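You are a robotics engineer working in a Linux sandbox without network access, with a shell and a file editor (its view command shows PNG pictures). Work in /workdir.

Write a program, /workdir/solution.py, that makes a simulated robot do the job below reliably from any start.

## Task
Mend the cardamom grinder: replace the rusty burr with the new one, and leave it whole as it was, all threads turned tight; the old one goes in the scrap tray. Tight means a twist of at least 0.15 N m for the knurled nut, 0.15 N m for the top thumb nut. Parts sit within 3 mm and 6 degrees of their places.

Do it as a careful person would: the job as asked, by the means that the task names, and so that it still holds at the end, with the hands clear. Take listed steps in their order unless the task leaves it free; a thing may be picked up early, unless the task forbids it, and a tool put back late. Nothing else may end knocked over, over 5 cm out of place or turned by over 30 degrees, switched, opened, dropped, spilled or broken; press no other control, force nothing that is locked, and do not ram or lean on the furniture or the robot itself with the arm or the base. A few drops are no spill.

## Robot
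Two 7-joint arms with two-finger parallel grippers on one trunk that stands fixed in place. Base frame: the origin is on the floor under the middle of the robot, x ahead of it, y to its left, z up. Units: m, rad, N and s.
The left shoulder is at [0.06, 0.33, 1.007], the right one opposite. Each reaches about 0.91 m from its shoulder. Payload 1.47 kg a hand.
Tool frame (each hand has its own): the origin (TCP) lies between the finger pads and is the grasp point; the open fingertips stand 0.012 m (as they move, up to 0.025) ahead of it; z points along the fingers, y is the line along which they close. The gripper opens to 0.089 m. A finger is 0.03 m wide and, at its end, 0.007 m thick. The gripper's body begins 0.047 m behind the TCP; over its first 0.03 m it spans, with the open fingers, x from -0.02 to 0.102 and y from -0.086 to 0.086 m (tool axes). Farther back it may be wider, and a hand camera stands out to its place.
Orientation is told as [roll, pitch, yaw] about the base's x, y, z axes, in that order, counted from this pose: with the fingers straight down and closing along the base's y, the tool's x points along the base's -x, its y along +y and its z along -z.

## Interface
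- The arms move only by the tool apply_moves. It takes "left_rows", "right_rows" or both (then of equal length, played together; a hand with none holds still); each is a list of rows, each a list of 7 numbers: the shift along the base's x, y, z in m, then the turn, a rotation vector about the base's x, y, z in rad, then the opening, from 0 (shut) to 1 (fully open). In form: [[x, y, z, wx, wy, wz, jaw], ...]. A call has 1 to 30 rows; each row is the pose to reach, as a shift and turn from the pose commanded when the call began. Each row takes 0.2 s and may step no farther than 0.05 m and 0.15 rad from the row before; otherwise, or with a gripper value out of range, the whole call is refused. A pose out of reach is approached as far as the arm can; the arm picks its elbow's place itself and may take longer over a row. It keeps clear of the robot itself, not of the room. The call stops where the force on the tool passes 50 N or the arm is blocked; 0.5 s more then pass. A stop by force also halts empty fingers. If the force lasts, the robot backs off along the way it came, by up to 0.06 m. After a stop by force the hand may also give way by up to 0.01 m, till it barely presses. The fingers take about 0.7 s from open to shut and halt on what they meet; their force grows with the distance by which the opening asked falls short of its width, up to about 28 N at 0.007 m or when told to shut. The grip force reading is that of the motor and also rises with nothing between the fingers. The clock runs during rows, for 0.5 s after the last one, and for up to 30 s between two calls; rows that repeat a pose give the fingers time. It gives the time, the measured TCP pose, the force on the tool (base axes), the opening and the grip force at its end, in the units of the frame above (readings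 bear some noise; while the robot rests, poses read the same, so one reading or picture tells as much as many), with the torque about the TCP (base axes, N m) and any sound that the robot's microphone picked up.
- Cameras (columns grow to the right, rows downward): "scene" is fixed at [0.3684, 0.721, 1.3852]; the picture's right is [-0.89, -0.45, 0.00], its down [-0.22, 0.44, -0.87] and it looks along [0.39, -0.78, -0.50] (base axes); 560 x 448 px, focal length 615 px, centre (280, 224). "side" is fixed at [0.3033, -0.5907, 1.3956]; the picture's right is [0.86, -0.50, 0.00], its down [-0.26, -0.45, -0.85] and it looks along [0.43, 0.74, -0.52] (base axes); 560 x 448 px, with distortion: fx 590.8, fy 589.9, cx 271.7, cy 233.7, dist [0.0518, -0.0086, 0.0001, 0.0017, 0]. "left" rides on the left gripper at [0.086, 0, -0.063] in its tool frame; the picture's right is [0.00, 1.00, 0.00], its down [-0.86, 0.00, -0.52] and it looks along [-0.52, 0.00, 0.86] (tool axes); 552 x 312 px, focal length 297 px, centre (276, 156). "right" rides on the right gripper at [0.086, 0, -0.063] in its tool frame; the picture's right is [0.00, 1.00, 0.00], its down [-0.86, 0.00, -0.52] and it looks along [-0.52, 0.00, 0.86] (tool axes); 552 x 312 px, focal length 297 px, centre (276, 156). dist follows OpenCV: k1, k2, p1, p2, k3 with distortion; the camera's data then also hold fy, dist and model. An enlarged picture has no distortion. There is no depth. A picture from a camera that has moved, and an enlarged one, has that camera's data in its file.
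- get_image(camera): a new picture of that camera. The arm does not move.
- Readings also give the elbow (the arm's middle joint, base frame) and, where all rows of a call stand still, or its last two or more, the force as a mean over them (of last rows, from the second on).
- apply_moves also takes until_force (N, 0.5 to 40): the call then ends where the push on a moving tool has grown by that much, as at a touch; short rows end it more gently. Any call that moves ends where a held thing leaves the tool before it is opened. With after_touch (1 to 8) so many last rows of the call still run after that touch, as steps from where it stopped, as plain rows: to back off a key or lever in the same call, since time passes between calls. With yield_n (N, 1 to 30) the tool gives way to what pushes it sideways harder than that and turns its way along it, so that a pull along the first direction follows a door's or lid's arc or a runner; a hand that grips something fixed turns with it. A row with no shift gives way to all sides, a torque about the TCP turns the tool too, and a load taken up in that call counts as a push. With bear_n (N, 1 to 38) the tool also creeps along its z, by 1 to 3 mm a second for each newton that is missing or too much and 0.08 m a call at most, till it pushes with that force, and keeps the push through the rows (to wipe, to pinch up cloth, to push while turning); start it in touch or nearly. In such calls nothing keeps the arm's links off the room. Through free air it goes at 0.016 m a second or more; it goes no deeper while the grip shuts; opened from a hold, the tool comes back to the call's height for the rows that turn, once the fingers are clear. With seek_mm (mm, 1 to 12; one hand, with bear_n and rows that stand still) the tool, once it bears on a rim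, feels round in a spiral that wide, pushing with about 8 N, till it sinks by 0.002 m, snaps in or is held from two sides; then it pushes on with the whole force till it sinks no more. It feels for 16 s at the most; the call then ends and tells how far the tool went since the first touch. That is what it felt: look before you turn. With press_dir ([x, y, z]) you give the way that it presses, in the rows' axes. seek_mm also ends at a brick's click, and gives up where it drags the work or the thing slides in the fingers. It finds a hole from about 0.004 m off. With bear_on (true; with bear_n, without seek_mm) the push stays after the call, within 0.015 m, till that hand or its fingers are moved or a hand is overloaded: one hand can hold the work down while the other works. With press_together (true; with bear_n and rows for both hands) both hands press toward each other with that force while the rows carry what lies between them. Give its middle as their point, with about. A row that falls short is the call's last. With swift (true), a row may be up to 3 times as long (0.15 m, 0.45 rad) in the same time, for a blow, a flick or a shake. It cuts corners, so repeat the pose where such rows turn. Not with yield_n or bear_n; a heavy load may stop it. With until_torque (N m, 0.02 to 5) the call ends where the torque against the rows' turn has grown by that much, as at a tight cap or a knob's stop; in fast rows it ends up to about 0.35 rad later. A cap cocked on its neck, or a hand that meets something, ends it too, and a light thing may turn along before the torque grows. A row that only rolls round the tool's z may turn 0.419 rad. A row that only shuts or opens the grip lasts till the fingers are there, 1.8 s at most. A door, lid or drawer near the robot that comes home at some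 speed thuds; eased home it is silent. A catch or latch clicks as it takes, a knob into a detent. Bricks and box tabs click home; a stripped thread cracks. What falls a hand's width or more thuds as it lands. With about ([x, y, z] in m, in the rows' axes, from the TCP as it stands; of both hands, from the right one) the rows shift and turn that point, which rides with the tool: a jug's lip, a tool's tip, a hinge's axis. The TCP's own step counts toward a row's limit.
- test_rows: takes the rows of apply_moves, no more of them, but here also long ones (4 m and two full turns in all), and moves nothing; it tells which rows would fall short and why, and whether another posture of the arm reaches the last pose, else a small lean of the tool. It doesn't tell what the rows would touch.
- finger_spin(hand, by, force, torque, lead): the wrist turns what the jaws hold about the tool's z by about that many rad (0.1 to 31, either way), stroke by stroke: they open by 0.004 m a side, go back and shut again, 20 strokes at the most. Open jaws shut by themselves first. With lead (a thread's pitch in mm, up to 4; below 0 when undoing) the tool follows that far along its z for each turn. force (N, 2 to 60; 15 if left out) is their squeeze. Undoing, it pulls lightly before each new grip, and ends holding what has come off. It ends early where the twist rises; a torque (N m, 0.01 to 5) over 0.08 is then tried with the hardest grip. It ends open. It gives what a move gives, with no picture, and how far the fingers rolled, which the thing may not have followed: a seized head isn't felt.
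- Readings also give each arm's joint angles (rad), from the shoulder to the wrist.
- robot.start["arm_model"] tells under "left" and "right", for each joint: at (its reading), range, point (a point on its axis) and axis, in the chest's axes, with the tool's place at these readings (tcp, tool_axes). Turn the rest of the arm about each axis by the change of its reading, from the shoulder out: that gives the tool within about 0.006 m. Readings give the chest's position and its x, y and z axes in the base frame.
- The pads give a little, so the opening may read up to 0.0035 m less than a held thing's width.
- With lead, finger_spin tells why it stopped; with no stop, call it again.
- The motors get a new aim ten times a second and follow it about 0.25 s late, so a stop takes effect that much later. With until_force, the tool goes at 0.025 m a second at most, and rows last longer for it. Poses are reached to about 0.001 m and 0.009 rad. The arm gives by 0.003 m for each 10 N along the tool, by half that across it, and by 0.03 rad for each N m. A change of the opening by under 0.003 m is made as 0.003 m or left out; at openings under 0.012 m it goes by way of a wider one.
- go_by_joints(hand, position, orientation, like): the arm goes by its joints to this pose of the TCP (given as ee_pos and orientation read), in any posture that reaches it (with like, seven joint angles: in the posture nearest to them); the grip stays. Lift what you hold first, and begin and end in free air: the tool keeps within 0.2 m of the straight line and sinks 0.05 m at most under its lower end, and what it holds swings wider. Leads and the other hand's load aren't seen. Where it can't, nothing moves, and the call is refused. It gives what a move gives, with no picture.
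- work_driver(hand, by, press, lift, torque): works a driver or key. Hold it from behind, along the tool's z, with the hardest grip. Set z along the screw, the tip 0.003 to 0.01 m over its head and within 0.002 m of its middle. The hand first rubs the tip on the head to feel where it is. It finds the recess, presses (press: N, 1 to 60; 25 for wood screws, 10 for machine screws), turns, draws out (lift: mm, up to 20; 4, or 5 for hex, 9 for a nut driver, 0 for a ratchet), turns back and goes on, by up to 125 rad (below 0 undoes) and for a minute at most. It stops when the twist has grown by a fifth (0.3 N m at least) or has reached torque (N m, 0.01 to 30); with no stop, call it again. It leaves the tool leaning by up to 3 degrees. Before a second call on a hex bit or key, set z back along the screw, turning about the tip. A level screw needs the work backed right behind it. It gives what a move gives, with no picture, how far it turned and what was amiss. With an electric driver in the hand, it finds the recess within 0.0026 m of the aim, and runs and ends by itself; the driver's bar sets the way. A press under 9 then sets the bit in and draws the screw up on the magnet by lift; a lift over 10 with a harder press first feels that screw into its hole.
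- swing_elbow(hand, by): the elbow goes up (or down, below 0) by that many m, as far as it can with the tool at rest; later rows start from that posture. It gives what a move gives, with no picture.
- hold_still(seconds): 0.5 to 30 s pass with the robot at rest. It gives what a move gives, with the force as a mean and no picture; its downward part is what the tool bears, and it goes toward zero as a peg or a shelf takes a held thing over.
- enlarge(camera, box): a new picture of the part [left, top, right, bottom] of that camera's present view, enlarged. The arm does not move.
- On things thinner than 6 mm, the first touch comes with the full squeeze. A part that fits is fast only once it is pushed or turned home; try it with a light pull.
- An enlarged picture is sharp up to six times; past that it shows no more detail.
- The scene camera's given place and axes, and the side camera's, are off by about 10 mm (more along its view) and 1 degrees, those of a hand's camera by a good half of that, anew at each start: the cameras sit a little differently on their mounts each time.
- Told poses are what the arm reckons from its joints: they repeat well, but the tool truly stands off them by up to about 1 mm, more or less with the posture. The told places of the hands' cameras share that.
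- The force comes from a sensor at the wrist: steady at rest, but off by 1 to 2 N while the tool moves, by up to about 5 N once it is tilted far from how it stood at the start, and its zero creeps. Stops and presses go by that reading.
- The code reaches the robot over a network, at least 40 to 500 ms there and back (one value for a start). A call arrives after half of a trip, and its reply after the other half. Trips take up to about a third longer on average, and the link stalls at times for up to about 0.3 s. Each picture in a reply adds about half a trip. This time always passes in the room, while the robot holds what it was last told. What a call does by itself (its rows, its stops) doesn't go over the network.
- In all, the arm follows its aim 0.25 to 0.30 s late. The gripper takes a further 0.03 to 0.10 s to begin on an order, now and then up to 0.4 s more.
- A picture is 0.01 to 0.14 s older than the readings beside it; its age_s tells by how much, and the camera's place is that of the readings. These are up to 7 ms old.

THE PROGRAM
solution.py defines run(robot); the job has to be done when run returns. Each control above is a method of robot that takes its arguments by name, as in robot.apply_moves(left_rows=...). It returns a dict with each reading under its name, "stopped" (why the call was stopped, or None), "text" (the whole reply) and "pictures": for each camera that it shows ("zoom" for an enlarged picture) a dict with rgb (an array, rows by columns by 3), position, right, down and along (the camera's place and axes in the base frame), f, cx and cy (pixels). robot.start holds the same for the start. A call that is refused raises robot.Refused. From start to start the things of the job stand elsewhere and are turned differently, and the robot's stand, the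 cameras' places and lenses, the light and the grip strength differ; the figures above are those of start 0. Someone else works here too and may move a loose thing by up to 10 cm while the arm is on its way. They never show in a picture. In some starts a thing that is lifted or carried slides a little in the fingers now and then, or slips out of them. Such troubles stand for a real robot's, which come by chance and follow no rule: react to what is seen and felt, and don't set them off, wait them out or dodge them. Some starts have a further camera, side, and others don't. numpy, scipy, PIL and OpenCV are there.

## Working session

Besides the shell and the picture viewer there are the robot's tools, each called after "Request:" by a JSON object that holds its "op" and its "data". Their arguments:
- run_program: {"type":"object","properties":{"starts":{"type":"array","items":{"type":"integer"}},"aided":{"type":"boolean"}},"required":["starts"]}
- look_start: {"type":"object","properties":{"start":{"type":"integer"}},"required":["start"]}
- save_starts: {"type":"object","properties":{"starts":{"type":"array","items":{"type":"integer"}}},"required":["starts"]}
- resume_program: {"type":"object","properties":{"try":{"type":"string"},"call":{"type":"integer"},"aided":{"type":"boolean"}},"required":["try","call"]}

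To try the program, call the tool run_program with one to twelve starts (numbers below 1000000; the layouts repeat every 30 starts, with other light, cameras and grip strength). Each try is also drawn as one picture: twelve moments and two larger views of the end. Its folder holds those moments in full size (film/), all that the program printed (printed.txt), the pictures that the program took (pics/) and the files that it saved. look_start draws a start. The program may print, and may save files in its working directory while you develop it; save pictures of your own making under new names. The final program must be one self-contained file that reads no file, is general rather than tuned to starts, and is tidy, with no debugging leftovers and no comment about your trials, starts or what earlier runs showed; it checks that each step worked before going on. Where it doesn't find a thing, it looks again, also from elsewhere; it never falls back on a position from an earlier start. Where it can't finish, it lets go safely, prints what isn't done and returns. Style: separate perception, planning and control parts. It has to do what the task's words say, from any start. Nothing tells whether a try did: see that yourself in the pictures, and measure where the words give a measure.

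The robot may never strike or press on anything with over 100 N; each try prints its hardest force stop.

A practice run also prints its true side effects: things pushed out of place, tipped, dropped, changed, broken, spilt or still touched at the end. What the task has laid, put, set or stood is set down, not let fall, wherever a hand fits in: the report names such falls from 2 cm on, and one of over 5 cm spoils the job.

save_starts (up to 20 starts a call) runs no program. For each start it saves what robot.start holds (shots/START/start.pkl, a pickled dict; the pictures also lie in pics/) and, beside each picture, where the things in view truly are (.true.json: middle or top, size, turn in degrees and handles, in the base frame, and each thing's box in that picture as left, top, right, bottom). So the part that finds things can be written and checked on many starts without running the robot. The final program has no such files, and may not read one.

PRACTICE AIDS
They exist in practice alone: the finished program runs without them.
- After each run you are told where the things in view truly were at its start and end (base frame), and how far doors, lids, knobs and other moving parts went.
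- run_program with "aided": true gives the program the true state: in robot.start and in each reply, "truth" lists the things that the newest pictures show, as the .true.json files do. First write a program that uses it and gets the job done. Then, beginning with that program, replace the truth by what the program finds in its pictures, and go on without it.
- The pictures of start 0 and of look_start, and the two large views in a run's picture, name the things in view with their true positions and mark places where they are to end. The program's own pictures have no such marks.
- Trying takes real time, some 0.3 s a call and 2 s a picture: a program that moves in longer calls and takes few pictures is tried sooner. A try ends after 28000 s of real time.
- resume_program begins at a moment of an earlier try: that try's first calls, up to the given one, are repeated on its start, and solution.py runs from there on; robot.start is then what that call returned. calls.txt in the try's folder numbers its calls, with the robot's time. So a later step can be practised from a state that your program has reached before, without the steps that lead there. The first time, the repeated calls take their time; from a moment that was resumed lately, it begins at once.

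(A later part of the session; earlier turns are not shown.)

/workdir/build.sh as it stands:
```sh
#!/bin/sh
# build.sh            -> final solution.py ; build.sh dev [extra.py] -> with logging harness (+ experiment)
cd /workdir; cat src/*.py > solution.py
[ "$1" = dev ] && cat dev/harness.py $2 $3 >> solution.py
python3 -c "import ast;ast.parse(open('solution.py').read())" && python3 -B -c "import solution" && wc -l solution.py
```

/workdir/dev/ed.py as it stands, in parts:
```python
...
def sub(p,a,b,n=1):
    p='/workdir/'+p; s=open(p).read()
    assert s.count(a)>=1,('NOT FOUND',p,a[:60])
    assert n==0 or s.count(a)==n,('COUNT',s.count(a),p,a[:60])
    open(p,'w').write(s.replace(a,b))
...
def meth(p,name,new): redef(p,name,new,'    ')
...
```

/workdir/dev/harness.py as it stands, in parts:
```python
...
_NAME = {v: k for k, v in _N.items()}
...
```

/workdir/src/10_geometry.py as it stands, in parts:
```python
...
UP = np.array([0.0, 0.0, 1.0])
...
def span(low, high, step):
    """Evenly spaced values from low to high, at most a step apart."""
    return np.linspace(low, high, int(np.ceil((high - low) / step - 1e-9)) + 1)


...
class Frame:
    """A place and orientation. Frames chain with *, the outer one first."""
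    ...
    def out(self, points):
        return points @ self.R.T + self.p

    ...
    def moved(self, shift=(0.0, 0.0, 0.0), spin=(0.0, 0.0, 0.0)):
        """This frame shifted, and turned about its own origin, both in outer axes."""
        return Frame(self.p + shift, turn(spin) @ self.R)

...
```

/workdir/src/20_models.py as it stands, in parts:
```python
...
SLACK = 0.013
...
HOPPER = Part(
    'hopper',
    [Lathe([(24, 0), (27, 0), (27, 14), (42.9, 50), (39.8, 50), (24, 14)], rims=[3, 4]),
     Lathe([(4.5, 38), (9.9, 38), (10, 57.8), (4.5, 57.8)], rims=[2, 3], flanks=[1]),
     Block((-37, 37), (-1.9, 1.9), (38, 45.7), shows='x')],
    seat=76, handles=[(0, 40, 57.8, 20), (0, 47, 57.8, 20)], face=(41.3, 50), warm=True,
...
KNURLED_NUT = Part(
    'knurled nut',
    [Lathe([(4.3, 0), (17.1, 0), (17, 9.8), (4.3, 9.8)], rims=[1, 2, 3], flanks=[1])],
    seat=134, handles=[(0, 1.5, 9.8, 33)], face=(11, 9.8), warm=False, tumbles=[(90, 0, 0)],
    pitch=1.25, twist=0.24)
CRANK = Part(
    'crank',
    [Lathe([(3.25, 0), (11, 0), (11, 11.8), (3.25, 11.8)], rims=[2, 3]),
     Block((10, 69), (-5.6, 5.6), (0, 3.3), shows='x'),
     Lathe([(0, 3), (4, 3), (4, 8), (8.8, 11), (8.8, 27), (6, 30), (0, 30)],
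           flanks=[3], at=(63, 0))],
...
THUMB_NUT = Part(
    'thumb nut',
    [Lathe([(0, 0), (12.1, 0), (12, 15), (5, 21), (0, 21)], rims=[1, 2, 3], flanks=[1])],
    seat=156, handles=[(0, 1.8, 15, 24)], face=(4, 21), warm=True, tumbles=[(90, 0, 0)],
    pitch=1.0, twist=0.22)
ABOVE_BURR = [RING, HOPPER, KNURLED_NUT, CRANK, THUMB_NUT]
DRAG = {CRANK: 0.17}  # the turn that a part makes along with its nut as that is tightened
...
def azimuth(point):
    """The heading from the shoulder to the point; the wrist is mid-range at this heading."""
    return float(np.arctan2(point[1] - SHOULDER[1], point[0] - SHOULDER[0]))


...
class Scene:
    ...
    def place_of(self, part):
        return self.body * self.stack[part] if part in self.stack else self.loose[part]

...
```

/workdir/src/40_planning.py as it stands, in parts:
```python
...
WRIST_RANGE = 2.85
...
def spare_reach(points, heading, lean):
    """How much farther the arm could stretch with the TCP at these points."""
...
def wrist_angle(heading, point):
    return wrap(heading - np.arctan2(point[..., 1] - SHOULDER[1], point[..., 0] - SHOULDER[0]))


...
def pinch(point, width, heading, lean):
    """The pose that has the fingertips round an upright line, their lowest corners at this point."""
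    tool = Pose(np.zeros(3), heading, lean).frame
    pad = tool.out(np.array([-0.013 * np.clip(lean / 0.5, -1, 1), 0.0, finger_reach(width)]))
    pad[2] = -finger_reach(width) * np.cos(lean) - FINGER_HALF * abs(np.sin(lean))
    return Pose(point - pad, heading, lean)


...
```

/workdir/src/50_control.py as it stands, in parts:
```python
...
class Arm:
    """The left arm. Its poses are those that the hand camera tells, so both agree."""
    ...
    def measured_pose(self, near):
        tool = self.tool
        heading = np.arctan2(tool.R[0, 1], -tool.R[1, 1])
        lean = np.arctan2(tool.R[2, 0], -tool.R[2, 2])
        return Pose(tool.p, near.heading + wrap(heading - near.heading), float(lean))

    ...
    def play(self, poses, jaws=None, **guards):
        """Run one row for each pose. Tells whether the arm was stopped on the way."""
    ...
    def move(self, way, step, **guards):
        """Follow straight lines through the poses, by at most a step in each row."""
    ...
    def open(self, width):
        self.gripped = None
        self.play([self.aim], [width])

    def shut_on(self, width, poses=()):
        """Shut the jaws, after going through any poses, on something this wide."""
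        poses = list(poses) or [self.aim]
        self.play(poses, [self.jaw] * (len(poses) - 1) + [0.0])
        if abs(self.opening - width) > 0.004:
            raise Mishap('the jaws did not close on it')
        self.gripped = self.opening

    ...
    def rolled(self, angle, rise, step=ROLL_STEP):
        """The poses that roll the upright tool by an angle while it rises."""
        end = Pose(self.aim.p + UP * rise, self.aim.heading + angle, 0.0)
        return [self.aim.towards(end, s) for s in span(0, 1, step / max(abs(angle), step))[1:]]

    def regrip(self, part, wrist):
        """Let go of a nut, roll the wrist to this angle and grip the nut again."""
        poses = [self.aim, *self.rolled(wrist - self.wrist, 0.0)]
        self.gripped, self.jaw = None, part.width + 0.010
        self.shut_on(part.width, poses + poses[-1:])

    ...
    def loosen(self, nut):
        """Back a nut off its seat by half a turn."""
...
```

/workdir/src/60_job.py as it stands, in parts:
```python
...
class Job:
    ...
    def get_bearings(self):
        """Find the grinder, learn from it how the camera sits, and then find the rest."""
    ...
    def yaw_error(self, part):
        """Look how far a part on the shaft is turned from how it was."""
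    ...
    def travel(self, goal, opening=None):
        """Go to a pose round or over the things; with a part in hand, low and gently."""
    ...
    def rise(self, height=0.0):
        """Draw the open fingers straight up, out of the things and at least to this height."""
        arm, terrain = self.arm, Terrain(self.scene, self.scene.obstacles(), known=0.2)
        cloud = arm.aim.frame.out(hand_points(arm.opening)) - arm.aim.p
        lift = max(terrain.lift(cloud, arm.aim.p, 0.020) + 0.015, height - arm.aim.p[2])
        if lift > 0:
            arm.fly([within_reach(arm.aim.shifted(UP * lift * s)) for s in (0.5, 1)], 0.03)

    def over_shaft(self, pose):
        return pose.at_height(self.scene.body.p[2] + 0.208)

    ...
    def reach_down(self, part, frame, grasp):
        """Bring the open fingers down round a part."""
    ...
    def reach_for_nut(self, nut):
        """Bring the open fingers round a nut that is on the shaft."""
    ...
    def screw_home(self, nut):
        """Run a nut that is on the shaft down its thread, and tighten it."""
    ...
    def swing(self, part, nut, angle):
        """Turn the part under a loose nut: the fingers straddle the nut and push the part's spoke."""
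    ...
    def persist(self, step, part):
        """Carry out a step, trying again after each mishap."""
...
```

```bash
cd /workdir && cat src/40_planning.py && cat dev/ed.py
```

```text
# ======================================================================================
# Planning
# ======================================================================================

WRIST_RANGE = 2.85
HOVER = 0.070
OVER_SHAFT = SHAFT_TOP + 0.007
STRAIGHT_DOWN = 0.543
LEANS = (-0.3, 1.0)


def spare_reach(points, heading, lean):
    """How much farther the arm could stretch with the TCP at these points."""
    along = Pose(np.zeros(3), heading, lean).frame.R[:, 2]
    to_wrist = points - 0.247 * along - SHOULDER
    ahead = to_wrist @ along
    aside = np.sqrt((to_wrist ** 2).sum(-1) - ahead ** 2)
    return 0.6475 - np.hypot(ahead, aside - 0.076)


def within_reach(pose):
    """The pose, drawn towards the shoulder as far as it must be."""
    for _ in range(100):
        if spare_reach(*pose) >= 0:
            break
        pose = pose.shifted(-0.002 * level(azimuth(pose.p)))
    return pose


def wrist_angle(heading, point):
    return wrap(heading - np.arctan2(point[..., 1] - SHOULDER[1], point[..., 0] - SHOULDER[0]))


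def wrist_limit(lean):
    return WRIST_RANGE if abs(lean) < 0.25 else 1.75


def easiest(heading, point):
    """The heading, give or take full turns, that twists the wrist least."""
    return azimuth(point) + float(wrist_angle(heading, point))


def pinch(point, width, heading, lean):
    """The pose that has the fingertips round an upright line, their lowest corners at this point."""
    tool = Pose(np.zeros(3), heading, lean).frame
    pad = tool.out(np.array([-0.013 * np.clip(lean / 0.5, -1, 1), 0.0, finger_reach(width)]))
    pad[2] = -finger_reach(width) * np.cos(lean) - FINGER_HALF * abs(np.sin(lean))
    return Pose(point - pad, heading, lean)


def grasp_pose(part, foot, heading, lean):
    """The pose to grip an upright part as the shaft needs it."""
    return pinch(foot + UP * part.grip, part.width, heading, lean)


class Load(namedtuple('Load', 'part in_hand width serves', defaults=[True])):
    """A part between the jaws: its frame in the tool's, the width that they close on, and
    whether this hold serves to put it on the shaft."""

    @classmethod
    def usual(cls, part, lean):
        return cls(part, grasp_pose(part, np.zeros(3), 0.0, lean).frame.inverse(), part.width)

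    @property
    def upright_lean(self):
        return float(np.arctan2(self.in_hand.R[0, 2], -self.in_hand.R[2, 2]))

    @property
    def lean(self):
        """The lean that holds it about upright or, if the hand has none for that, on its side."""
        wanted = self.upright_lean
        if abs(wanted - np.clip(wanted, *LEANS)) > 0.6:
            wanted -= np.sign(wanted) * np.pi / 2
        return float(np.clip(wanted, *LEANS))

    @property
    def askew(self):
        """Its yaw from the tool's heading."""
        return (self.pose(np.zeros(3), 0.0).frame * self.in_hand).yaw if self.part.period else 0.0

    @property
    def points(self):
        return np.vstack([hand_points(self.width), self.in_hand.out(self.part.surface)])

    def pose(self, foot, heading):
        """The pose that has the part's foot there."""
        pose = Pose(np.zeros(3), heading, self.lean)
        return pose.shifted(foot - pose.frame.out(self.in_hand.p))

    def resting_pose(self, place, heading):
        """The pose in which the part, or else the hand, touches the ground at this place."""
        pose = self.pose(place, heading)
        return pose.shifted(UP * (place[2] - pose.frame.out(self.points)[:, 2].min()))


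def lookouts(middle):
    """Poses from which the camera looks straight down at the work, first from over its middle."""
    for x, y, height in ((-0.07, 0.0, 0.60), (0.06, 0.10, 0.42), (0.04, -0.12, 0.42),
                         (-0.10, 0.22, 0.45), (-0.10, -0.20, 0.45)):
        pose = Pose(np.zeros(3), 0.0, STRAIGHT_DOWN)
        yield within_reach(pose.shifted(middle + [x, y, height] - pose.frame.out(CAMERA_IN_TOOL.p)))


def calibration_poses(body):
    """Poses well over the grinder that see it with the hand turned every way."""
    heading = azimuth(body.p)
    upright = within_reach(Pose(body.p + UP * 0.235 - 0.02 * level(heading), heading, 0.0))
    return [Pose(body.p + UP * 0.245, heading, 0.75), upright,
            upright._replace(heading=heading + 2.1), upright._replace(heading=heading - 2.1)]


@lru_cache(maxsize=64)
def hand_points(opening):
    return surface_of(HAND + finger_solids(opening))


def underside(points):
    """The lowest of the points in each narrow upright column."""
    points = points[np.argsort(points[:, 2])]
    columns = np.floor(points[:, :2] / 0.005).astype(int) @ [1000, 1]
    return points[np.unique(columns, return_index=True)[1]]


class Terrain:
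    """A map of heights. What lies beside and behind the mat is unknown, so it counts as high."""
    CELL, CELLS = 0.002, 560

    def __init__(self, scene, things, known=0.05):
        self.corner = scene.mat.p[:2] - self.CELL * self.CELLS / 2
        self.top = scene.mat.p[2]
        self.heights = np.full((self.CELLS, self.CELLS), self.top + 0.19, np.float32)
        self.grown = {}
        corners = scene.mat.out(lattice([-1, 1], [-1, 1], [0]) * [*(scene.mat_halves + known), 0])
        self.heights[self.covered(np.vstack([corners, corners - [0.5, 0, 0]]))] = -np.inf
        self.heights[:self.cells(corners)[:, 0].min()] = -np.inf
        self.heights = np.maximum(self.heights, self.top - MAT_THICKNESS)
        self.add(scene.mat.out(lattice([-1, 1], [-1, 1], [0]) * [*scene.mat_halves, 0]))
        for thing in things:
            for solid in thing.solids:
                self.add(thing.frame.out(solid.surface))

    def cells(self, points):
        return np.clip(((points[..., :2] - self.corner) / self.CELL).astype(np.int32),
                       0, self.CELLS - 1)

    def covered(self, points):
        mask = np.zeros(self.heights.shape, np.uint8)
        cv2.fillConvexPoly(mask, cv2.convexHull(self.cells(points)[:, ::-1].copy()), 1)
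        return mask > 0

    def add(self, points):
        np.maximum(self.heights, points[:, 2].max(), out=self.heights, where=self.covered(points))

    def lift(self, cloud, places, margin):
        """How far the cloud of points must rise from each place to clear all by a level margin."""
        if margin not in self.grown:
            size = 2 * int(round(margin / self.CELL)) + 1
            disc = cv2.getStructuringElement(cv2.MORPH_ELLIPSE, (size, size))
            self.grown[margin] = cv2.dilate(self.heights, disc)
        cells = self.cells(places[..., None, :] + cloud)
        under = self.grown[margin][cells[..., 0], cells[..., 1]]
        return (under - cloud[:, 2]).max(-1) - places[..., 2]

    def room(self, points, pose):
        """The level margin that the tool's points have in this pose, or -1 if they touch."""
        cloud = underside(pose.frame.out(points) - pose.p)
        return next((margin for margin in (0.014, 0.010, 0.006, 0.004, 0.002)
                     if self.lift(cloud, pose.p, margin) <= 0), -1.0)


def plan_path(terrain, points, start, goal, margin, gap):
    """Poses from start to goal that keep the tool's points clear, and no higher than need be."""
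    stride = max(apart(start.p, goal.p), 0.08 * abs(goal.heading - start.heading),
                 0.15 * abs(goal.lean - start.lean))
    if stride < 0.004:
        return [goal]
    shares = span(0, 1, 0.008 / stride)
    poses = [start.towards(goal, s).at_height(min(start.p[2], goal.p[2])) for s in shares]
    for clearance in (gap, 0.0):
        lifts = [terrain.lift(pose.frame.out(points) - pose.p, pose.p, margin) for pose in poses]
        needed = np.array([pose.p[2] + max(0, lift + clearance) for pose, lift in zip(poses, lifts)]
                          + [start.p[2], goal.p[2]])
        where = np.array([*shares, 0, 1]) * stride
        heights = [(needed - 3 * np.abs(where - here)).max() for here in where[:-2]]
        poses = [within_reach(pose.at_height(z)) for pose, z in zip(poses, heights)]
    return poses + [goal]


def shaft_headings(scene, part, yaw):
    """Headings to hold a part on the shaft with; the jaws lie across a crank's arm or a bar."""
    if not part.period:
        return [azimuth(scene.body.p)]
    turned = [easiest(yaw + angle, scene.body.p) for angle in np.arange(0, 6, part.period)]
    return sorted(turned, key=lambda heading: abs(heading - azimuth(scene.body.p)))


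def plan_shaft_grasp(scene, part, frame):
    """The grasp of a part on the shaft with which the arm can also lift it off."""
    grasps = [grasp_pose(part, frame.p, heading, lean) for lean in part.leans
              for heading in shaft_headings(scene, part, frame.yaw)]
    rise = UP * (scene.body.p[2] + OVER_SHAFT - frame.p[2])
    return max(grasps, key=lambda grasp: min(0.002, spare_reach(*grasp.shifted(rise))))


def ways_to_grip(part, frame, lean):
    """Poses that have a handle of a loose part between the jaws, each with that handle."""
    axis, ground = frame.R[:, 2], frame.out(part.surface)[:, 2].min()
    for handle in part.handles:
        if abs(axis[2]) > 0.9:
            headings = frame.yaw + np.arange(-12, 12) * np.pi / 12
            heights, depth = [handle.low if axis[2] > 0 else handle.high], 0.0
        else:
            headings = part.bearing(frame) + np.array([0, np.pi])
            heights, depth = span(handle.low, handle.high + 0.012, 0.004), 0.012
        for height in heights:
            point = frame.out(np.array([handle.x, 0, height]))
            point[2] = max(point[2] - depth, ground + 1.5 * MM)
            for twist in wrist_angle(headings, point):
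                heading = azimuth(point) + np.clip(twist, -WRIST_RANGE, WRIST_RANGE)
                for any_lean in {lean, -0.3, -0.15, 0.0, 0.15, 0.3, 0.45, 0.66, 0.85}:
                    if abs(heading - azimuth(point)) <= wrist_limit(any_lean):
                        yield pinch(point, handle.width, heading, any_lean), handle


def purchase(load, handle):
    """The length of the handle that the pads cover; 0 if the fingers foul the rest of the part."""
    surface = load.in_hand.out(load.part.surface)
    for opening in (handle.width + 0.004, handle.width + SLACK):
        if any(solid.holds(surface).any() for solid in HAND + finger_solids(opening)):
            return 0.0
    x, _, z = load.in_hand.out(lattice([handle.x], [0], span(handle.low, handle.high, MM))).T
    return MM * np.count_nonzero((np.abs(x) < FINGER_HALF) & (z < finger_reach(handle.width)))


Pick = namedtuple('Pick', 'pose width serves')


def plan_pick(scene, part, lean):
    """The best grasp of a loose part: the usual one with this lean, if that can be had.

    Its heading is the part's yaw, if that serves, so that the part goes back as it came.
    """
    frame, choices = scene.loose[part], []
    for pose, handle in ways_to_grip(part, frame, lean):
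        load = Load(part, pose.frame.inverse() * frame, handle.width)
        covered = spare_reach(*pose.shifted(UP * 0.02)) > 0.002 and purchase(load, handle)
        if covered < 0.005:
            continue
        askew = abs(wrap(pose.heading - frame.yaw))
        usual = (handle is part.handles[0] and pose.lean == lean and frame.tilt < 0.2
                 and not (part.period and np.sin(askew) > 0.3))
        landing = load.resting_pose(np.zeros(3), 0.0).frame * load.in_hand
        fall = landing.out(part.surface)[:, 2].min()
        merit = (0.012 * usual + 0.5 * min(covered, 0.008) - 0.015 * landing.tilt - fall
                 - 0.001 * abs(pose.heading - azimuth(pose.p)) - 0.002 * askew * (frame.tilt < 0.2)
                 - 0.01 * np.sin(askew) * bool(part.period) - 0.002 * abs(pose.lean - lean)
                 - 0.002 * part.handles.index(handle))
        choices.append((merit, Pick(pose, handle.width, usual)))
    for known in (0.05, 0.09, 0.15, 0.25):
        terrain = Terrain(scene, scene.obstacles(without=[part]), known)
        best_merit, best = -np.inf, None
        for merit, pick in sorted(choices, key=lambda choice: -choice[0]):
            if merit + 0.010 > best_merit:
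                room = min(0.010, terrain.room(hand_points(pick.width + SLACK), pick.pose))
                if room > 0 and merit + room > best_merit:
                    best_merit, best = merit + room, pick
        if best:
            return best
    return None


Spot = namedtuple('Spot', 'foot yaw')


def best_spot(terrain, loads, feet, costs, gap, margin, keep_clear=()):
    """Of these places the cheapest where the part has room, and the hand too in each of its holds."""
    best_cost, best = np.inf, None
    part = loads[0].part
    low = [cloud[cloud[:, 2] < feet[0, 2] + part.height + 0.005, :2] for cloud in keep_clear]
    for yaw in np.arange(-np.pi, np.pi, np.pi / 10):
        cost, hands = costs, []
        for load in loads:
            pose = load.resting_pose(np.zeros(3), yaw - load.askew)
            twist = np.abs(wrist_angle(pose.heading, feet))
            easy = ((twist < wrist_limit(pose.lean) - 0.2)
                    & (spare_reach(feet + pose.p + UP * 0.05, pose.heading, pose.lean) > 0.006))
            cost = np.where(easy, cost + 0.02 * twist, np.inf)
            hands.append(underside(pose.frame.out(hand_points(load.width + SLACK))))
        shape = underside(Frame.upright(np.zeros(3), yaw).out(part.surface))
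        fit = np.flatnonzero(cost < best_cost)
        for cloud, clearance in [(shape, gap)] + [(hand, margin) for hand in hands]:
            fit = fit[terrain.lift(cloud, feet[fit], clearance) <= 0.5 * MM]
        for index in fit[np.argsort(cost[fit])]:
            outline = (shape + feet[index])[:, None, :2]
            if all(np.linalg.norm(outline - cloud, axis=2).min(initial=1) > margin for cloud in low):
                best_cost, best = cost[index], Spot(feet[index], yaw)
                break
    return best


def plan_parking(scene, held, leans):
    """A spot on the mat for the held part, which leaves room for the others that leans lists.

    At each spot there is room for the hand to grip the part with its lean.
    """
    feet = scene.mat.out(lattice(*(span(-h, h, 0.01) for h in scene.mat_halves), [0.0]))
    keep_clear = []
    if NEW_BURR in scene.loose:
        stripped = copy(scene)
        stripped.stack = {}
        pick = plan_pick(stripped, NEW_BURR, NEW_BURR.leans[0])
        keep_clear += [underside(pick.pose.frame.out(hand_points(NEW_BURR.opening)))] if pick else []
    for gap, margin in ((0.030, 0.014), (0.022, 0.010), (0.014, 0.008), (0.008, 0.004)):
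        spots, parked, hands = {}, [], list(keep_clear)
        for part in sorted(leans, key=lambda part: -part.width - part.radius):
            gone = [other for other in leans if other.seat >= part.seat]
            terrain = Terrain(scene, scene.obstacles(without=gone) + parked)
            inner = feet[scene.on_mat(feet, gap + min(part.radius, 0.03))]
            far = np.maximum(0, np.linalg.norm((inner - SHOULDER)[:, :2], axis=1) - 0.66)
            costs = np.linalg.norm(inner - scene.body.p, axis=1) + 0.5 * far
            loads = [held] * (part is held.part) + [Load.usual(part, leans[part])]
            spot = spots[part] = best_spot(terrain, loads, inner, costs, gap, margin, hands)
            if spot is None:
                break
            parked += part.at(Frame.upright(*spot))
            grasp = grasp_pose(part, *spot, leans[part])
            hands.append(underside(grasp.frame.out(hand_points(part.opening))))
        else:
            return spots[held.part]
    return None


def plan_scrapping(scene, held):
    """A spot for the held part in the tray."""
    across = span(-0.024, 0.024, 0.006)
    feet = scene.tray.out(lattice(across, across, [TRAY_FLOOR]))
    costs = 3 * np.linalg.norm(feet - scene.tray.p, axis=1)
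    terrain = Terrain(scene, scene.obstacles())
    spots = (best_spot(terrain, [held], feet, costs, 0.008, margin) for margin in (0.010, 0.004))
    return next((spot for spot in spots if spot), None)


import re
def sub(p,a,b,n=1):
    p='/workdir/'+p; s=open(p).read()
    assert s.count(a)>=1,('NOT FOUND',p,a[:60])
    assert n==0 or s.count(a)==n,('COUNT',s.count(a),p,a[:60])
    open(p,'w').write(s.replace(a,b))
def redef(p,name,new,indent=''):
    "replace the def/class `name` (at this indent) by new text"
    p='/workdir/'+p; L=open(p).read().split('\n')
    i=[k for k,l in enumerate(L) if re.match(indent+r'(def|class) '+name+r'\b',l)]; assert len(i)==1,(name,i); i=i[0]
    j=i+1
    while j<len(L) and (not L[j].strip() or len(L[j])-len(L[j].lstrip())>len(indent)): j+=1
    while not L[j-1].strip(): j-=1
    if not new.strip():
        while j<len(L) and not L[j].strip(): j+=1
    L[i:j]=new.strip('\n').split('\n') if new.strip() else []; open(p,'w').write('\n'.join(L))
def meth(p,name,new): redef(p,name,new,'    ')
G,M,E,F,P,C,J=['src/%s.py'%n for n in ('10_geometry','20_models','30_edges','32_finding','40_planning','50_control','60_job')]
```

```bash
cd /workdir && ls runs | tail -8; sed -n '/## fit thumb nut/,$p' runs/018_start1/log.txt | grep -v '~\|track\|pic' | sed 's/p=\[[^]]*\]//; s/F=\[[^]]*\]//; s/[a-z_]*>\([a-z_]*>[a-z_]* \)/\1/;s/[a-z_]*>\([a-z_]*>[a-z_]* \)/\1/;s/[a-z_]*>\([a-z_]*>[a-z_]* \)/\1/' | cut -c1-200 | sed -n '12,75p'
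```

```text
014_start1
015_start1
016_start1
017_start1
018_start1
019_start1
020_start1
021_start7
275 t=543.6 screw_home>run_down r14  q7=-2.534  Mz=0.01 w=0.024 b nut[0.664, 0.095, 0.907]y136t0 
276 t=548.8 fit>regrip>shut_on r16  q7=2.534  Mz=0.0 w=0.024 
277 t=553.4 screw_home>run_down r14  q7=-2.534  Mz=0.01 w=0.024 crank[0.668, 0.064, 0.894]y-82t7 b nut[0.664, 0.095, 0.907]y-173t0 
278 t=558.2 fit>regrip>shut_on r16  q7=2.525  Mz=0.03 w=0.0236 
279 t=559.1 run_down>yield_sideways r1  q7=2.525  Mz=0.02 w=0.0236  burr[0.711, -0.109, 0.756]y-74t0 
280 t=560.0 run_down>yield_sideways r1  q7=2.524  Mz=0.02 w=0.0236 
281 t=563.4 screw_home>run_down r14  q7=-2.536  Mz=0.02 w=0.0236  body[0.663, 0.095, 0.82]y-60t0 crank[0.668, 0.064, 0.894]y-83t5 d nut[0.663, 0.095, 0.876]y84t0 b nut[0.663, 0.095, 0.906]y-120t0  bur
282 t=568.1 fit>regrip>shut_on r16  q7=2.546  Mz=0.02 w=0.0236 
283 t=572.3 screw_home>run_down r14  q7=-2.545  Mz=0.02 w=0.0236 crank[0.667, 0.065, 0.895]y-84t4 b nut[0.663, 0.095, 0.905]y-70t0 
284 t=577.0 fit>regrip>shut_on r16  q7=2.546  Mz=0.02 w=0.0236 
285 t=581.2 screw_home>run_down r14  q7=-2.536  Mz=0.02 w=0.0236 crank[0.667, 0.065, 0.895]y-84t2 b nut[0.663, 0.095, 0.904]y-19t0 
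286 t=585.9 fit>regrip>shut_on r16  q7=2.529  Mz=0.03 w=0.0236 
287 t=588.2 screw_home>run_down r8  q7=-0.311  Mz=0.0 w=0.0236 crank[0.667, 0.065, 0.896]y-84t1 b nut[0.663, 0.095, 0.904]y167t0 
288 t=592.9 screw_home>run_down r22  q7=-2.391  Mz=-0.08 w=0.0236 crank[0.666, 0.065, 0.896]y-84t0 b nut[0.663, 0.095, 0.903]y43t0  tray[0.711, -0.11, 0.748]y-100t0 stopped in row 20 (left hand): the 
289 t=594.0 tighten>open r1  q7=-2.382  Mz=0.0 w=0.0337 
290 t=596.7 fit>regrip>shut_on r6  q7=-0.932  Mz=0.05 w=0.0236 
291 t=597.9 screw_home>tighten r3  q7=-0.983  Mz=0.06 w=0.0236 b nut[0.663, 0.095, 0.903]y40t0 
292 t=599.2 screw_home>tighten r3  q7=-1.021  Mz=0.08 w=0.0236 crank[0.666, 0.065, 0.896]y-85t0 b nut[0.663, 0.095, 0.903]y37t0 
293 t=600.4 screw_home>tighten r3  q7=-1.056  Mz=0.11 w=0.0236 b nut[0.663, 0.095, 0.903]y35t0 
294 t=601.7 screw_home>tighten r3  q7=-1.087  Mz=0.12 w=0.0236 b nut[0.663, 0.095, 0.903]y33t0 
295 t=602.9 screw_home>tighten r3  q7=-1.114  Mz=0.14 w=0.0236 b nut[0.663, 0.095, 0.903]y32t0 
296 t=604.2 screw_home>tighten r3  q7=-1.134  Mz=0.16 w=0.0236 crank[0.666, 0.065, 0.896]y-86t0 b nut[0.663, 0.095, 0.903]y31t0 
297 t=605.5 screw_home>tighten r3  q7=-1.155  Mz=0.21 w=0.0236 d nut[0.663, 0.095, 0.876]y83t0 b nut[0.663, 0.095, 0.903]y29t0 
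298 t=606.7 screw_home>tighten r3  q7=-1.173  Mz=0.2 w=0.0236 crank[0.665, 0.065, 0.896]y-86t0 
299 t=608.0 screw_home>tighten r3  q7=-1.192  Mz=0.2 w=0.0236 crank[0.665, 0.065, 0.896]y-87t0 b nut[0.663, 0.095, 0.903]y28t0  burr[0.71, -0.108, 0.756]y-74t0 
300 t=609.2 screw_home>tighten r3  q7=-1.211  Mz=0.18 w=0.0236 
301 t=610.5 screw_home>tighten r3  q7=-1.232  Mz=0.12 w=0.0236 b nut[0.663, 0.095, 0.903]y27t0  tray[0.711, -0.111, 0.748]y-100t0 
302 t=611.8 screw_home>tighten r3  q7=-1.258  Mz=0.21 w=0.0236 crank[0.665, 0.065, 0.896]y-88t0 
303 t=613.0 screw_home>tighten r3  q7=-1.274  Mz=0.2 w=0.0236 d nut[0.663, 0.095, 0.876]y82t0 b nut[0.663, 0.095, 0.903]y26t0 
304 t=614.3 screw_home>tighten r3  q7=-1.297  Mz=0.17 w=0.0236 crank[0.664, 0.065, 0.896]y-88t0 
305 t=615.5 screw_home>tighten r3  q7=-1.318  Mz=0.2 w=0.0236 
306 t=616.8 screw_home>tighten r3  q7=-1.333  Mz=0.19 w=0.0236 crank[0.664, 0.065, 0.896]y-89t0 b nut[0.663, 0.095, 0.903]y25t0 
307 t=618.0 screw_home>tighten r3  q7=-1.354  Mz=0.19 w=0.0236 
308 t=619.3 screw_home>tighten r3  q7=-1.37  Mz=0.19 w=0.0236 
309 t=620.6 screw_home>tighten r3  q7=-1.391  Mz=0.15 w=0.0236 d nut[0.663, 0.095, 0.876]y81t0 b nut[0.663, 0.095, 0.903]y24t0 
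310 t=621.8 screw_home>tighten r3  q7=-1.408  Mz=0.19 w=0.024 crank[0.664, 0.065, 0.896]y-90t0 
311 t=623.1 screw_home>tighten r3  q7=-1.429  Mz=0.13 w=0.024 crank[0.663, 0.065, 0.896]y-90t0 
312 t=624.3 screw_home>tighten r3  q7=-1.449  Mz=0.14 w=0.024 
313 t=625.6 screw_home>tighten r3  q7=-1.471  Mz=0.15 w=0.024 b nut[0.663, 0.095, 0.903]y23t0 
314 t=626.9 screw_home>tighten r3  q7=-1.492  Mz=0.13 w=0.024 
315 t=628.1 screw_home>tighten r3  q7=-1.515  Mz=0.11 w=0.024 
316 t=629.4 screw_home>tighten r3  q7=-1.545  Mz=0.14 w=0.024 crank[0.663, 0.065, 0.896]y-91t0 
317 t=630.6 screw_home>tighten r3  q7=-1.566  Mz=0.13 w=0.024 
318 t=631.9 screw_home>tighten r3  q7=-1.59  Mz=0.14 w=0.024  burr[0.663, 0.095, 0.82]y78t0 
319 t=633.1 screw_home>tighten r3  q7=-1.613  Mz=0.11 w=0.024 
320 t=634.4 screw_home>tighten r3  q7=-1.644  Mz=0.09 w=0.0236 b nut[0.663, 0.095, 0.903]y22t0 
321 t=635.6 screw_home>tighten r3  q7=-1.676  Mz=0.09 w=0.0236 
322 t=636.9 screw_home>tighten r3  q7=-1.716  Mz=0.1 w=0.0236 
323 t=638.1 screw_home>tighten r3  q7=-1.744  Mz=0.1 w=0.0236 
324 t=639.4 screw_home>tighten r3  q7=-1.773  Mz=0.08 w=0.0236 
325 t=640.7 screw_home>tighten r3  q7=-1.813  Mz=0.14 w=0.0236 
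326 t=641.9 screw_home>tighten r3  q7=-1.834  Mz=0.12 w=0.0236 
327 t=643.2 screw_home>tighten r3  q7=-1.861  Mz=0.18 w=0.0236 
328 t=644.4 screw_home>tighten r3  q7=-1.88  Mz=0.22 w=0.0236 crank[0.663, 0.065, 0.896]y-92t0 d nut[0.663, 0.095, 0.876]y80t0 
329 t=645.5 screw_home>open r1  q7=-1.888  Mz=-0.01 w=0.0372 
The thumb nut is tight: 0.22 N m.
330 t=646.6 yaw_error>rise r2  q7=-1.894  Mz=-0.02 w=0.0376 
331 t=648.9 sight_on_shaft>travel r8  q7=-0.99  Mz=0.0 w=0.0343 
333 t=650.0 fit>rise r1  q7=-0.991  Mz=-0.01 w=0.0343 
334 t=652.7 sight_on_shaft>travel r9  q7=-0.003  Mz=0.0 w=0.0376 
## check rusty burr call 335
336 t=653.8 travel>rise r1  q7=-0.005  Mz=-0.01 w=0.0376 
337 t=656.7 overviews>travel r7  q7=0.614  Mz=-0.09 w=0.0884 
342 t=659.3 withdraw>open r1  q7=0.614  Mz=-0.09 w=0.0884 
```

```bash
cd /workdir && grep '^##' runs/016_start1/log.txt; cat dev/mkresume.py; grep -h STEPS runs/019_start1/log.txt runs/020_start1/log.txt | cut -c1-700
```

```text
## remove thumb nut call 14
## remove crank call 43
## remove knurled nut call 56
## remove hopper call 85
## remove grinding ring call 98
## scrap rusty burr call 111
## fit new burr call 124
## fit grinding ring call 154
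## fit hopper call 170
## fit knurled nut call 185
## fit crank call 221
import pickle,sys
S=pickle.load(open(f'/workdir/runs/{sys.argv[1]}/snaps.pkl','rb'))[sys.argv[2]]
import numpy as np; np.set_printoptions(legacy='1.25')
open('/workdir/dev/x_resume.py','w').write(f'RESUME = {S!r}\n'); print('call',S['n'])
STEPS knurled nut 0.03 1:-0.30@86 3:-0.22@88 4:-0.14@89 6:-0.06@91 8:-0.08@93 10:-0.07@95 11:-0.06@97 13:0.00@103 14:-0.02@105 16:-0.02@107 18:-0.02@108 19:-0.01@110 21:-0.01@112 23:0.00@114 24:-0.01@116 26:-0.01@117 27:0.00@119 29:-0.01@121 31:-0.01@122 32:-0.01@124 34:-0.01@126 36:-0.02@127 37:-0.01@129 39:-0.01@131 40:-0.02@133 42:0.00@134 hopper -54.0 crank 0.0 kn 134.0
STEPS knurled nut -0.03 41:0.01@133 39:0.01@131 37:0.02@129 36:0.02@128 34:0.02@126 33:0.03@124 31:0.01@123 29:0.03@121 28:0.03@119 26:0.03@117 24:0.02@115 23:0.01@114 21:0.01@112 19:0.02@110 18:0.02@109 16:0.01@107 15:0.02@106 13:0.02@104 12:0.02@102 10:0.01@100 8:0.03@99 7:0.04@97 5:0.12@95 3:0.09@93 2:0.19@92 1:0.19@90 -1:0.32@89 -3:0.34@87 -4:0.30@85 -6:0.41@84 -7:0.41@82 -9:0.47@81 hopper -54.0 crank 0.0 kn 81.0
STEPS thumb nut -0.03 45:0.09@32 43:0.10@31 42:0.07@31 40:0.09@31 39:0.09@31 37:0.10@30 36:0.08@30 34:0.08@29 32:0.10@29 31:0.09@29 29:0.12@28 27:0.13@28 26:0.12@27 24:0.15@26 23:0.12@26 21:0.14@25 19:0.14@25 18:0.16@24 16:0.20@23 15:0.18@22 hopper -54.0 crank -88.0 kn 80.0
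STEPS thumb nut 0.03 2:-0.17@22 3:-0.11@22 5:-0.15@22 7:-0.11@23 8:-0.08@23 10:-0.05@23 12:-0.04@23 13:-0.05@23 15:-0.12@23 16:-0.08@23 18:-0.11@24 19:-0.11@25 21:-0.12@26 23:-0.09@28 25:-0.10@30 26:-0.05@31 28:-0.07@33 29:-0.06@35 31:-0.04@36 33:-0.04@38 34:-0.04@40 36:-0.03@42 37:-0.03@43 39:-0.02@45 41:-0.02@47 42:-0.02@48 hopper -54.0 crank -85.0 kn 81.0
STEPS thumb nut -0.3 95:0.03@31 77:0.06@24 62:0.20@22 46:0.13@19 30:0.00@19 14:0.15@19 -3:0.05@18 -19:-0.02@17 -35:0.16@17 -51:0.12@17 hopper -54.0 crank -86.0 kn 80.0
STEPS thumb nut 0.03 -2:-0.15@17 -0:-0.13@17 2:-0.05@18 3:-0.05@18 5:-0.08@18 7:-0.12@18 8:-0.05@18 10:-0.11@18 11:-0.07@18 13:-0.11@19 15:-0.17@19 16:-0.18@19 18:-0.18@20 20:-0.16@22 21:-0.15@24 23:-0.10@26 24:-0.12@27 26:-0.10@29 28:-0.08@31 29:-0.07@33 31:-0.06@34 33:-0.07@36 34:-0.06@38 36:-0.06@40 37:-0.04@41 39:-0.03@43 41:-0.02@45 42:-0.03@47 44:-0.01@48 45:-0.02@50 47:-0.01@52 49:-0.01@53 50:-0.02@55 52:-0.01@57 54:-0.02@58 55:-0.01@60 hopper -54.0 crank -81.0 kn 83.0
STEPS thumb nut 0.03 2:-0.07@22 4:-0.08@22 6:-0.14@22 7:-0.13@22 9:-0.11@23 11:-0.06@23 12:-0.05@23 14:-0.13@23 15:-0.11@23 17:-0.10@24 19:-0.12@24 20:-0.21@24 22:-0.13@26 24:-0.11@28 25:-0.12@30 27:-0.08@31 28:-0.07@33 30:-0.08@35 32:-0.08@36 33:-0.05@38 35:-0.06@40 37:-0.04@42 38:-0.03@43 40:-0.04@45 41:-0.02@47 43:-0.02@48 45:-0.02@50 47:-0.03@52 48:-0.03@54 50:-0.03@55 hopper -54.0 crank -78.0 kn 85.0
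STEPS knurled nut 0.04 -0.12@107 -0.11@109 -0.09@111 -0.06@114 -0.04@116 -0.02@118 -0.02@120 -0.02@123 [0.663, 0.096, 0.876]
STEPS knurled nut -0.04 0.01@121 0.01@118 0.05@116 0.05@114 0.07@112 0.09@109 0.10@107 0.12@105 0.15@102 0.16@100 0.16@98 0.19@96 0.17@94 0.20@91 0.28@91 0.27@91 0.22@91 0.19@91 0.14@91 0.11@91 0.06@91 0.00@91 -0.06@91 -0.06@91 0.19@91 0.58@91 [0.663, 0.096, 0.876]
STEPS knurled nut 0.04 0.09@91 -0.18@91 -0.16@93 -0.19@96 -0.18@98 -0.16@100 -0.13@102 -0.12@105 -0.11@107 -0.10@110 -0.08@112 -0.03@114 -0.04@116 -0.02@118 -0.02@121 -0.02@123 -0.01@126 -0.01@128 -0.01@130 -0.01@132 [0.663, 0.096, 0.876]
STEPS thumb nut 0.04 -0.10@3 -0.06@5 -0.05@7 -0.01@9 -0.03@12 -0.02@14 -0.01@16 -0.01@19 [0.664, 0.095, 0.903]
STEPS thumb nut -0.04 0.02@16 0.01@14 0.01@12 0.03@10 0.07@7 0.06@5 0.08@3 0.09@1 0.11@-1 0.14@-4 0.17@-6 0.17@-8 0.18@-10 0.17@-12 0.17@-15 0.28@-15 0.30@-16 0.23@-16 0.20@-16 0.23@-16 0.24@-16 0.26@-16 0.24@-16 0.24@-16 0.23@-16 [0.664, 0.095, 0.903]
STEPS thumb nut -5.4 0.16@-16 [0.664, 0.095, 0.903]
STEPS thumb nut -5.4 0.21@-16 [0.664, 0.095, 0.903]
STEPS thumb nut -5.4 0.17@-16 [0.664, 0.095, 0.903]
STEPS thumb nut 0.04 -0.19@-14 -0.19@-11 -0.19@-9 -0.16@-7 -0.15@-5 -0.11@-2 -0.11@0 -0.11@2 -0.09@4 -0.07@7 -0.05@9 -0.02@11 -0.02@14 -0.03@16 -0.02@18 -0.02@21 -0.02@23 -0.02@25 -0.02@27 -0.02@30 -0.02@32 -0.01@34 -0.02@36 -0.02@39 -0.02@41 -0.02@44 -0.01@46 -0.02@48 -0.02@50 -0.03@53 -0.01@55 -0.01@57 -0.03@59 -0.02@62 -0.03@64 -0.01@66 -0.01@69 -0.02@71 -0.02@73 -0.01@76 [0.664, 0.096, 0.903]
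```

```bash
cd /workdir && cat src/10_geometry.py | sed -n 1,109p && python3 dev/mkresume.py 016_start1 'fit knurled nut'
```

```text
"""Mend the cardamom grinder: take it apart, scrap the rusty burr, build it up round the new one.

The left arm does the work and its hand camera does the seeing. The file has five parts:
geometry and the models of the things, perception, planning, control, and the job itself.
Units are m, rad, N and s, except in the tables of shapes, which are in mm.
"""
from collections import namedtuple
from copy import copy
from functools import lru_cache

import cv2
import numpy as np
from scipy.optimize import least_squares
from scipy.spatial.transform import Rotation

# ======================================================================================
# Geometry
# ======================================================================================

MM = 0.001
UP = np.array([0.0, 0.0, 1.0])


def wrap(angle):
    return (angle + np.pi) % (2 * np.pi) - np.pi


def level(angle):
    """The level unit vector with this heading."""
    return np.array([np.cos(angle), np.sin(angle), 0.0])


def turn(vector):
    """The rotation matrix of a rotation vector."""
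    return Rotation.from_rotvec(vector).as_matrix()


def span(low, high, step):
    """Evenly spaced values from low to high, at most a step apart."""
    return np.linspace(low, high, int(np.ceil((high - low) / step - 1e-9)) + 1)


def lattice(x, y, z):
    return np.stack(np.meshgrid(x, y, z, indexing='ij'), -1).reshape(-1, 3)


def apart(a, b):
    """The level distance between two points."""
    return float(np.hypot(a[0] - b[0], a[1] - b[1]))


class Frame:
    """A place and orientation. Frames chain with *, the outer one first."""

    def __init__(self, p=(0.0, 0.0, 0.0), R=np.eye(3)):
        self.p, self.R = np.array(p, float), np.array(R, float)

    @classmethod
    def upright(cls, p, yaw=0.0):
        return cls(p, turn(UP * yaw))

    def __mul__(self, inner):
        return Frame(self.out(inner.p), self.R @ inner.R)

    def inverse(self):
        return Frame(-self.p @ self.R, self.R.T)

    def out(self, points):
        return points @ self.R.T + self.p

    def into(self, points):
        return (points - self.p) @ self.R

    def moved(self, shift=(0.0, 0.0, 0.0), spin=(0.0, 0.0, 0.0)):
        """This frame shifted, and turned about its own origin, both in outer axes."""
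        return Frame(self.p + shift, turn(spin) @ self.R)

    @property
    def yaw(self):
        return float(np.arctan2(self.R[1, 0], self.R[0, 0]))

    @property
    def tilt(self):
        return float(np.arccos(np.clip(self.R[2, 2], -1, 1)))


class Pose(namedtuple('Pose', 'p heading lean')):
    """A pose of the tool whose jaws close along a level line.

    The camera stands out towards the heading; with a lean the fingers point that way too.
    """

    @property
    def frame(self):
        ahead = level(self.heading)
        x = np.cos(self.lean) * ahead + np.sin(self.lean) * UP
        z = np.sin(self.lean) * ahead - np.cos(self.lean) * UP
        return Frame(self.p, np.column_stack([x, np.cross(z, x), z]))

    def shifted(self, shift):
        return self._replace(p=self.p + shift)

    def at_height(self, z):
        return self.shifted(UP * (z - self.p[2]))

    def towards(self, other, share):
        return Pose(*(a + (b - a) * share for a, b in zip(self, other)))


call 185
```

```bash
cd /workdir && cat > /tmp/e1.py <<'EOF'
import sys; sys.path.insert(0,'dev')
from ed import *
meth(J,'fasten','''
    def crank_round(self, angle):
        """Turn the crank a little way by its knob."""
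        arm, frame, knob = self.arm, self.scene.place_of(CRANK), CRANK.handles[-1]
        poses = plan_cranking(frame, knob, angle)
        self.travel(self.over_shaft(poses[0]), knob.width + SLACK)
        self.reach_down(CRANK, frame, poses[0])
        arm.shut_on(knob.width)
        arm.move(poses[1:], 0.003, until_force=8)
        arm.open(knob.width + SLACK)
        self.rise()

    def square_up(self, part, nut, error):
        """Turn the part under a tight nut back by its error, and leave the nut tight."""
        if part is CRANK:
            self.crank_round(-error)
            if error > 0:
                return
        else:
            self.reach_for_nut(nut)
            self.arm.loosen(nut)
            self.scene.stack[nut] = Frame(UP * (nut.seat + nut.pitch / 2))
            for _ in range(4):
                error = self.yaw_error(part)
                if abs(error) < 0.03:
                    break
                self.swing(part, nut, -np.clip(error, -0.8, 0.8))
        self.screw_home(nut)

    def fasten(self, nut):
        """Tighten a nut, and see to it that the part under it is turned as it was."""
        under = ABOVE_BURR[ABOVE_BURR.index(nut) - 1]
        self.screw_home(nut)
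        for _ in range(4):
            error = self.yaw_error(under)
            if abs(error) < 0.06:
                return
            self.square_up(under, nut, error)
''')
sub(P,'''def ways_to_grip(''','''def plan_cranking(frame, knob, angle):
    """The poses that hold a crank's knob while it is turned by an angle."""
    frames = [frame.moved(spin=UP * angle * share) for share in span(0, 1, 0.05 / abs(angle))]
    points = [frame.out(np.array([knob.x, 0, knob.low + 0.004])) for frame in frames]
    twist = (wrist_angle(frame.yaw, points[0]) + np.pi / 2) % np.pi - np.pi / 2
    headings = azimuth(points[0]) + twist + np.linspace(0, angle, len(points))
    ways = [[pinch(point, knob.width, heading, lean) for point, heading in zip(points, headings)]
            for lean in (0.0, 0.15, 0.3, 0.45)]
    return max(ways, key=lambda way: min(0.015, *(spare_reach(*pose) for pose in way)))


def ways_to_grip(''')
EOF
python3 /tmp/e1.py
cat > dev/x_thread.py <<'EOF'

def _say(j, tag):
    T = j.arm.robot.T
    print('STEPS', tag, f'Mz={j.arm.twist}', *[f"{k}={T[_NAME[p]]['yaw']}" for k, p in dict(body=None, hopper=HOPPER, kn=KNURLED_NUT, crank=CRANK, th=THUMB_NUT).items() if _NAME[p] in T], T[_NAME[None]]['centre'], 'grip', j.arm.reading['left_finger_force'],
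          [l[:150] for l in j.arm.reading['text'].split('\n') if l and not l.startswith(('left', 'right_', 'time', 'chest'))])
_tighten = Arm.tighten
def _tighten2(a, nut):
    j = a.robot.job; _say(j, 'stop')
    if nut is KNURLED_NUT:
        nut.twist = .48; t = _tighten(a, nut); _say(j, f'steps {t}')
        for k in range(2):
            a.regrip(nut, WRIST_RANGE); _say(j, 'regrip'); a.play(a.rolled(-5.4, 0, .3)); _say(j, 'brisk')
        return t
    a.open(nut.width + .01); un = a.twist
    a.regrip(nut, WRIST_RANGE); _say(j, 'regrip')
    a.play(a.rolled(-2.5, 0, .3), until_torque=.18 - (a.twist - un)); _say(j, 'until')
    a.play(a.rolled(-WRIST_RANGE - a.wrist, 0, .3)); _say(j, 'brisk')
    a.regrip(nut, WRIST_RANGE); a.play(a.rolled(-5.4, 0, .41)); _say(j, 'brisk')
    return .2
Arm.tighten = _tighten2
DRAG[CRANK] = .3
def _work(j):
    j.get_bearings(); a = j.arm
    for p in (KNURLED_NUT, CRANK, THUMB_NUT): j.persist(j.fit, p); _say(j, 'fitted')
    j.crank_round(.15); print('STEPS err', j.yaw_error(CRANK)); _say(j, 'ccw')
    j.crank_round(-.15); print('STEPS err', j.yaw_error(CRANK)); _say(j, 'cw')
    j.reach_for_nut(THUMB_NUT); a.regrip(THUMB_NUT, 1.0); _say(j, 'before spin')
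    a.reading = a.robot.finger_spin(hand='left', by=3.0, force=60, torque=.6); _say(j, 'spin'); a.aim = a.measured_pose(a.aim); a.gripped = None; a.open(THUMB_NUT.opening); j.rise()
Job.work = _work
EOF
./build.sh dev dev/x_resume.py dev/x_thread.py
```

```text
2067 solution.py
```

Request:
{"op": "resume_program", "data": {"try": "016_start1", "call": 185, "aided": true}}

```text
start 1: the program ran to its end; ended at 514 s after 59 calls; force stops 0; side effects: none; picture: runs/022_start1/film.png
truly, at the start (base frame, m): cardamom grinder body middle [0.663, 0.095, 0.82], turned -60.0 degrees; new burr middle [0.791, 0.07, 0.752], turned 70.0 degrees; grinding ring middle [0.663, 0.095, 0.816], turned -60.0 degrees; grinder hopper middle [0.663, 0.095, 0.842], turned -60.0 degrees; grinder crank middle [0.663, 0.065, 0.896], turned -90.0 degrees; knurled nut middle [0.663, 0.095, 0.876], turned -60.0 degrees; top thumb nut middle [0.663, 0.095, 0.903], turned -60.0 degrees; rusty burr middle [0.663, 0.095, 0.82], turned -60.0 degrees; scrap top [0.711, -0.111, 0.741], turned -100.0 degrees
truly, at the end (base frame, m): cardamom grinder body middle [0.663, 0.096, 0.82], turned -60.0 degrees; new burr middle [0.663, 0.095, 0.82], turned 78.0 degrees; grinding ring middle [0.664, 0.095, 0.816], turned -61.0 degrees; grinder hopper middle [0.663, 0.095, 0.842], turned -60.0 degrees; grinder crank middle [0.805, 0.079, 0.752], turned -28.0 degrees; knurled nut middle [0.663, 0.096, 0.876], turned 55.0 degrees; top thumb nut middle [0.652, 0.232, 0.747], turned 84.0 degrees; rusty burr middle [0.711, -0.108, 0.756], turned -74.0 degrees; scrap top [0.711, -0.111, 0.741], turned -100.0 degrees; clean tag middle [0.61, -0.458, 0.767], turned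 0.0 degrees; dry tag middle [0.61, -0.418, 0.767], turned 0.0 degrees; tag block middle [0.61, -0.438, 0.735], turned -90.0 degrees
The knurled nut is tight: 0.48 N m.
Stopped: there is no room to grip the crank.
Not done: fit the crank, fit the thumb nut, check the rusty burr.
t =513.9
```

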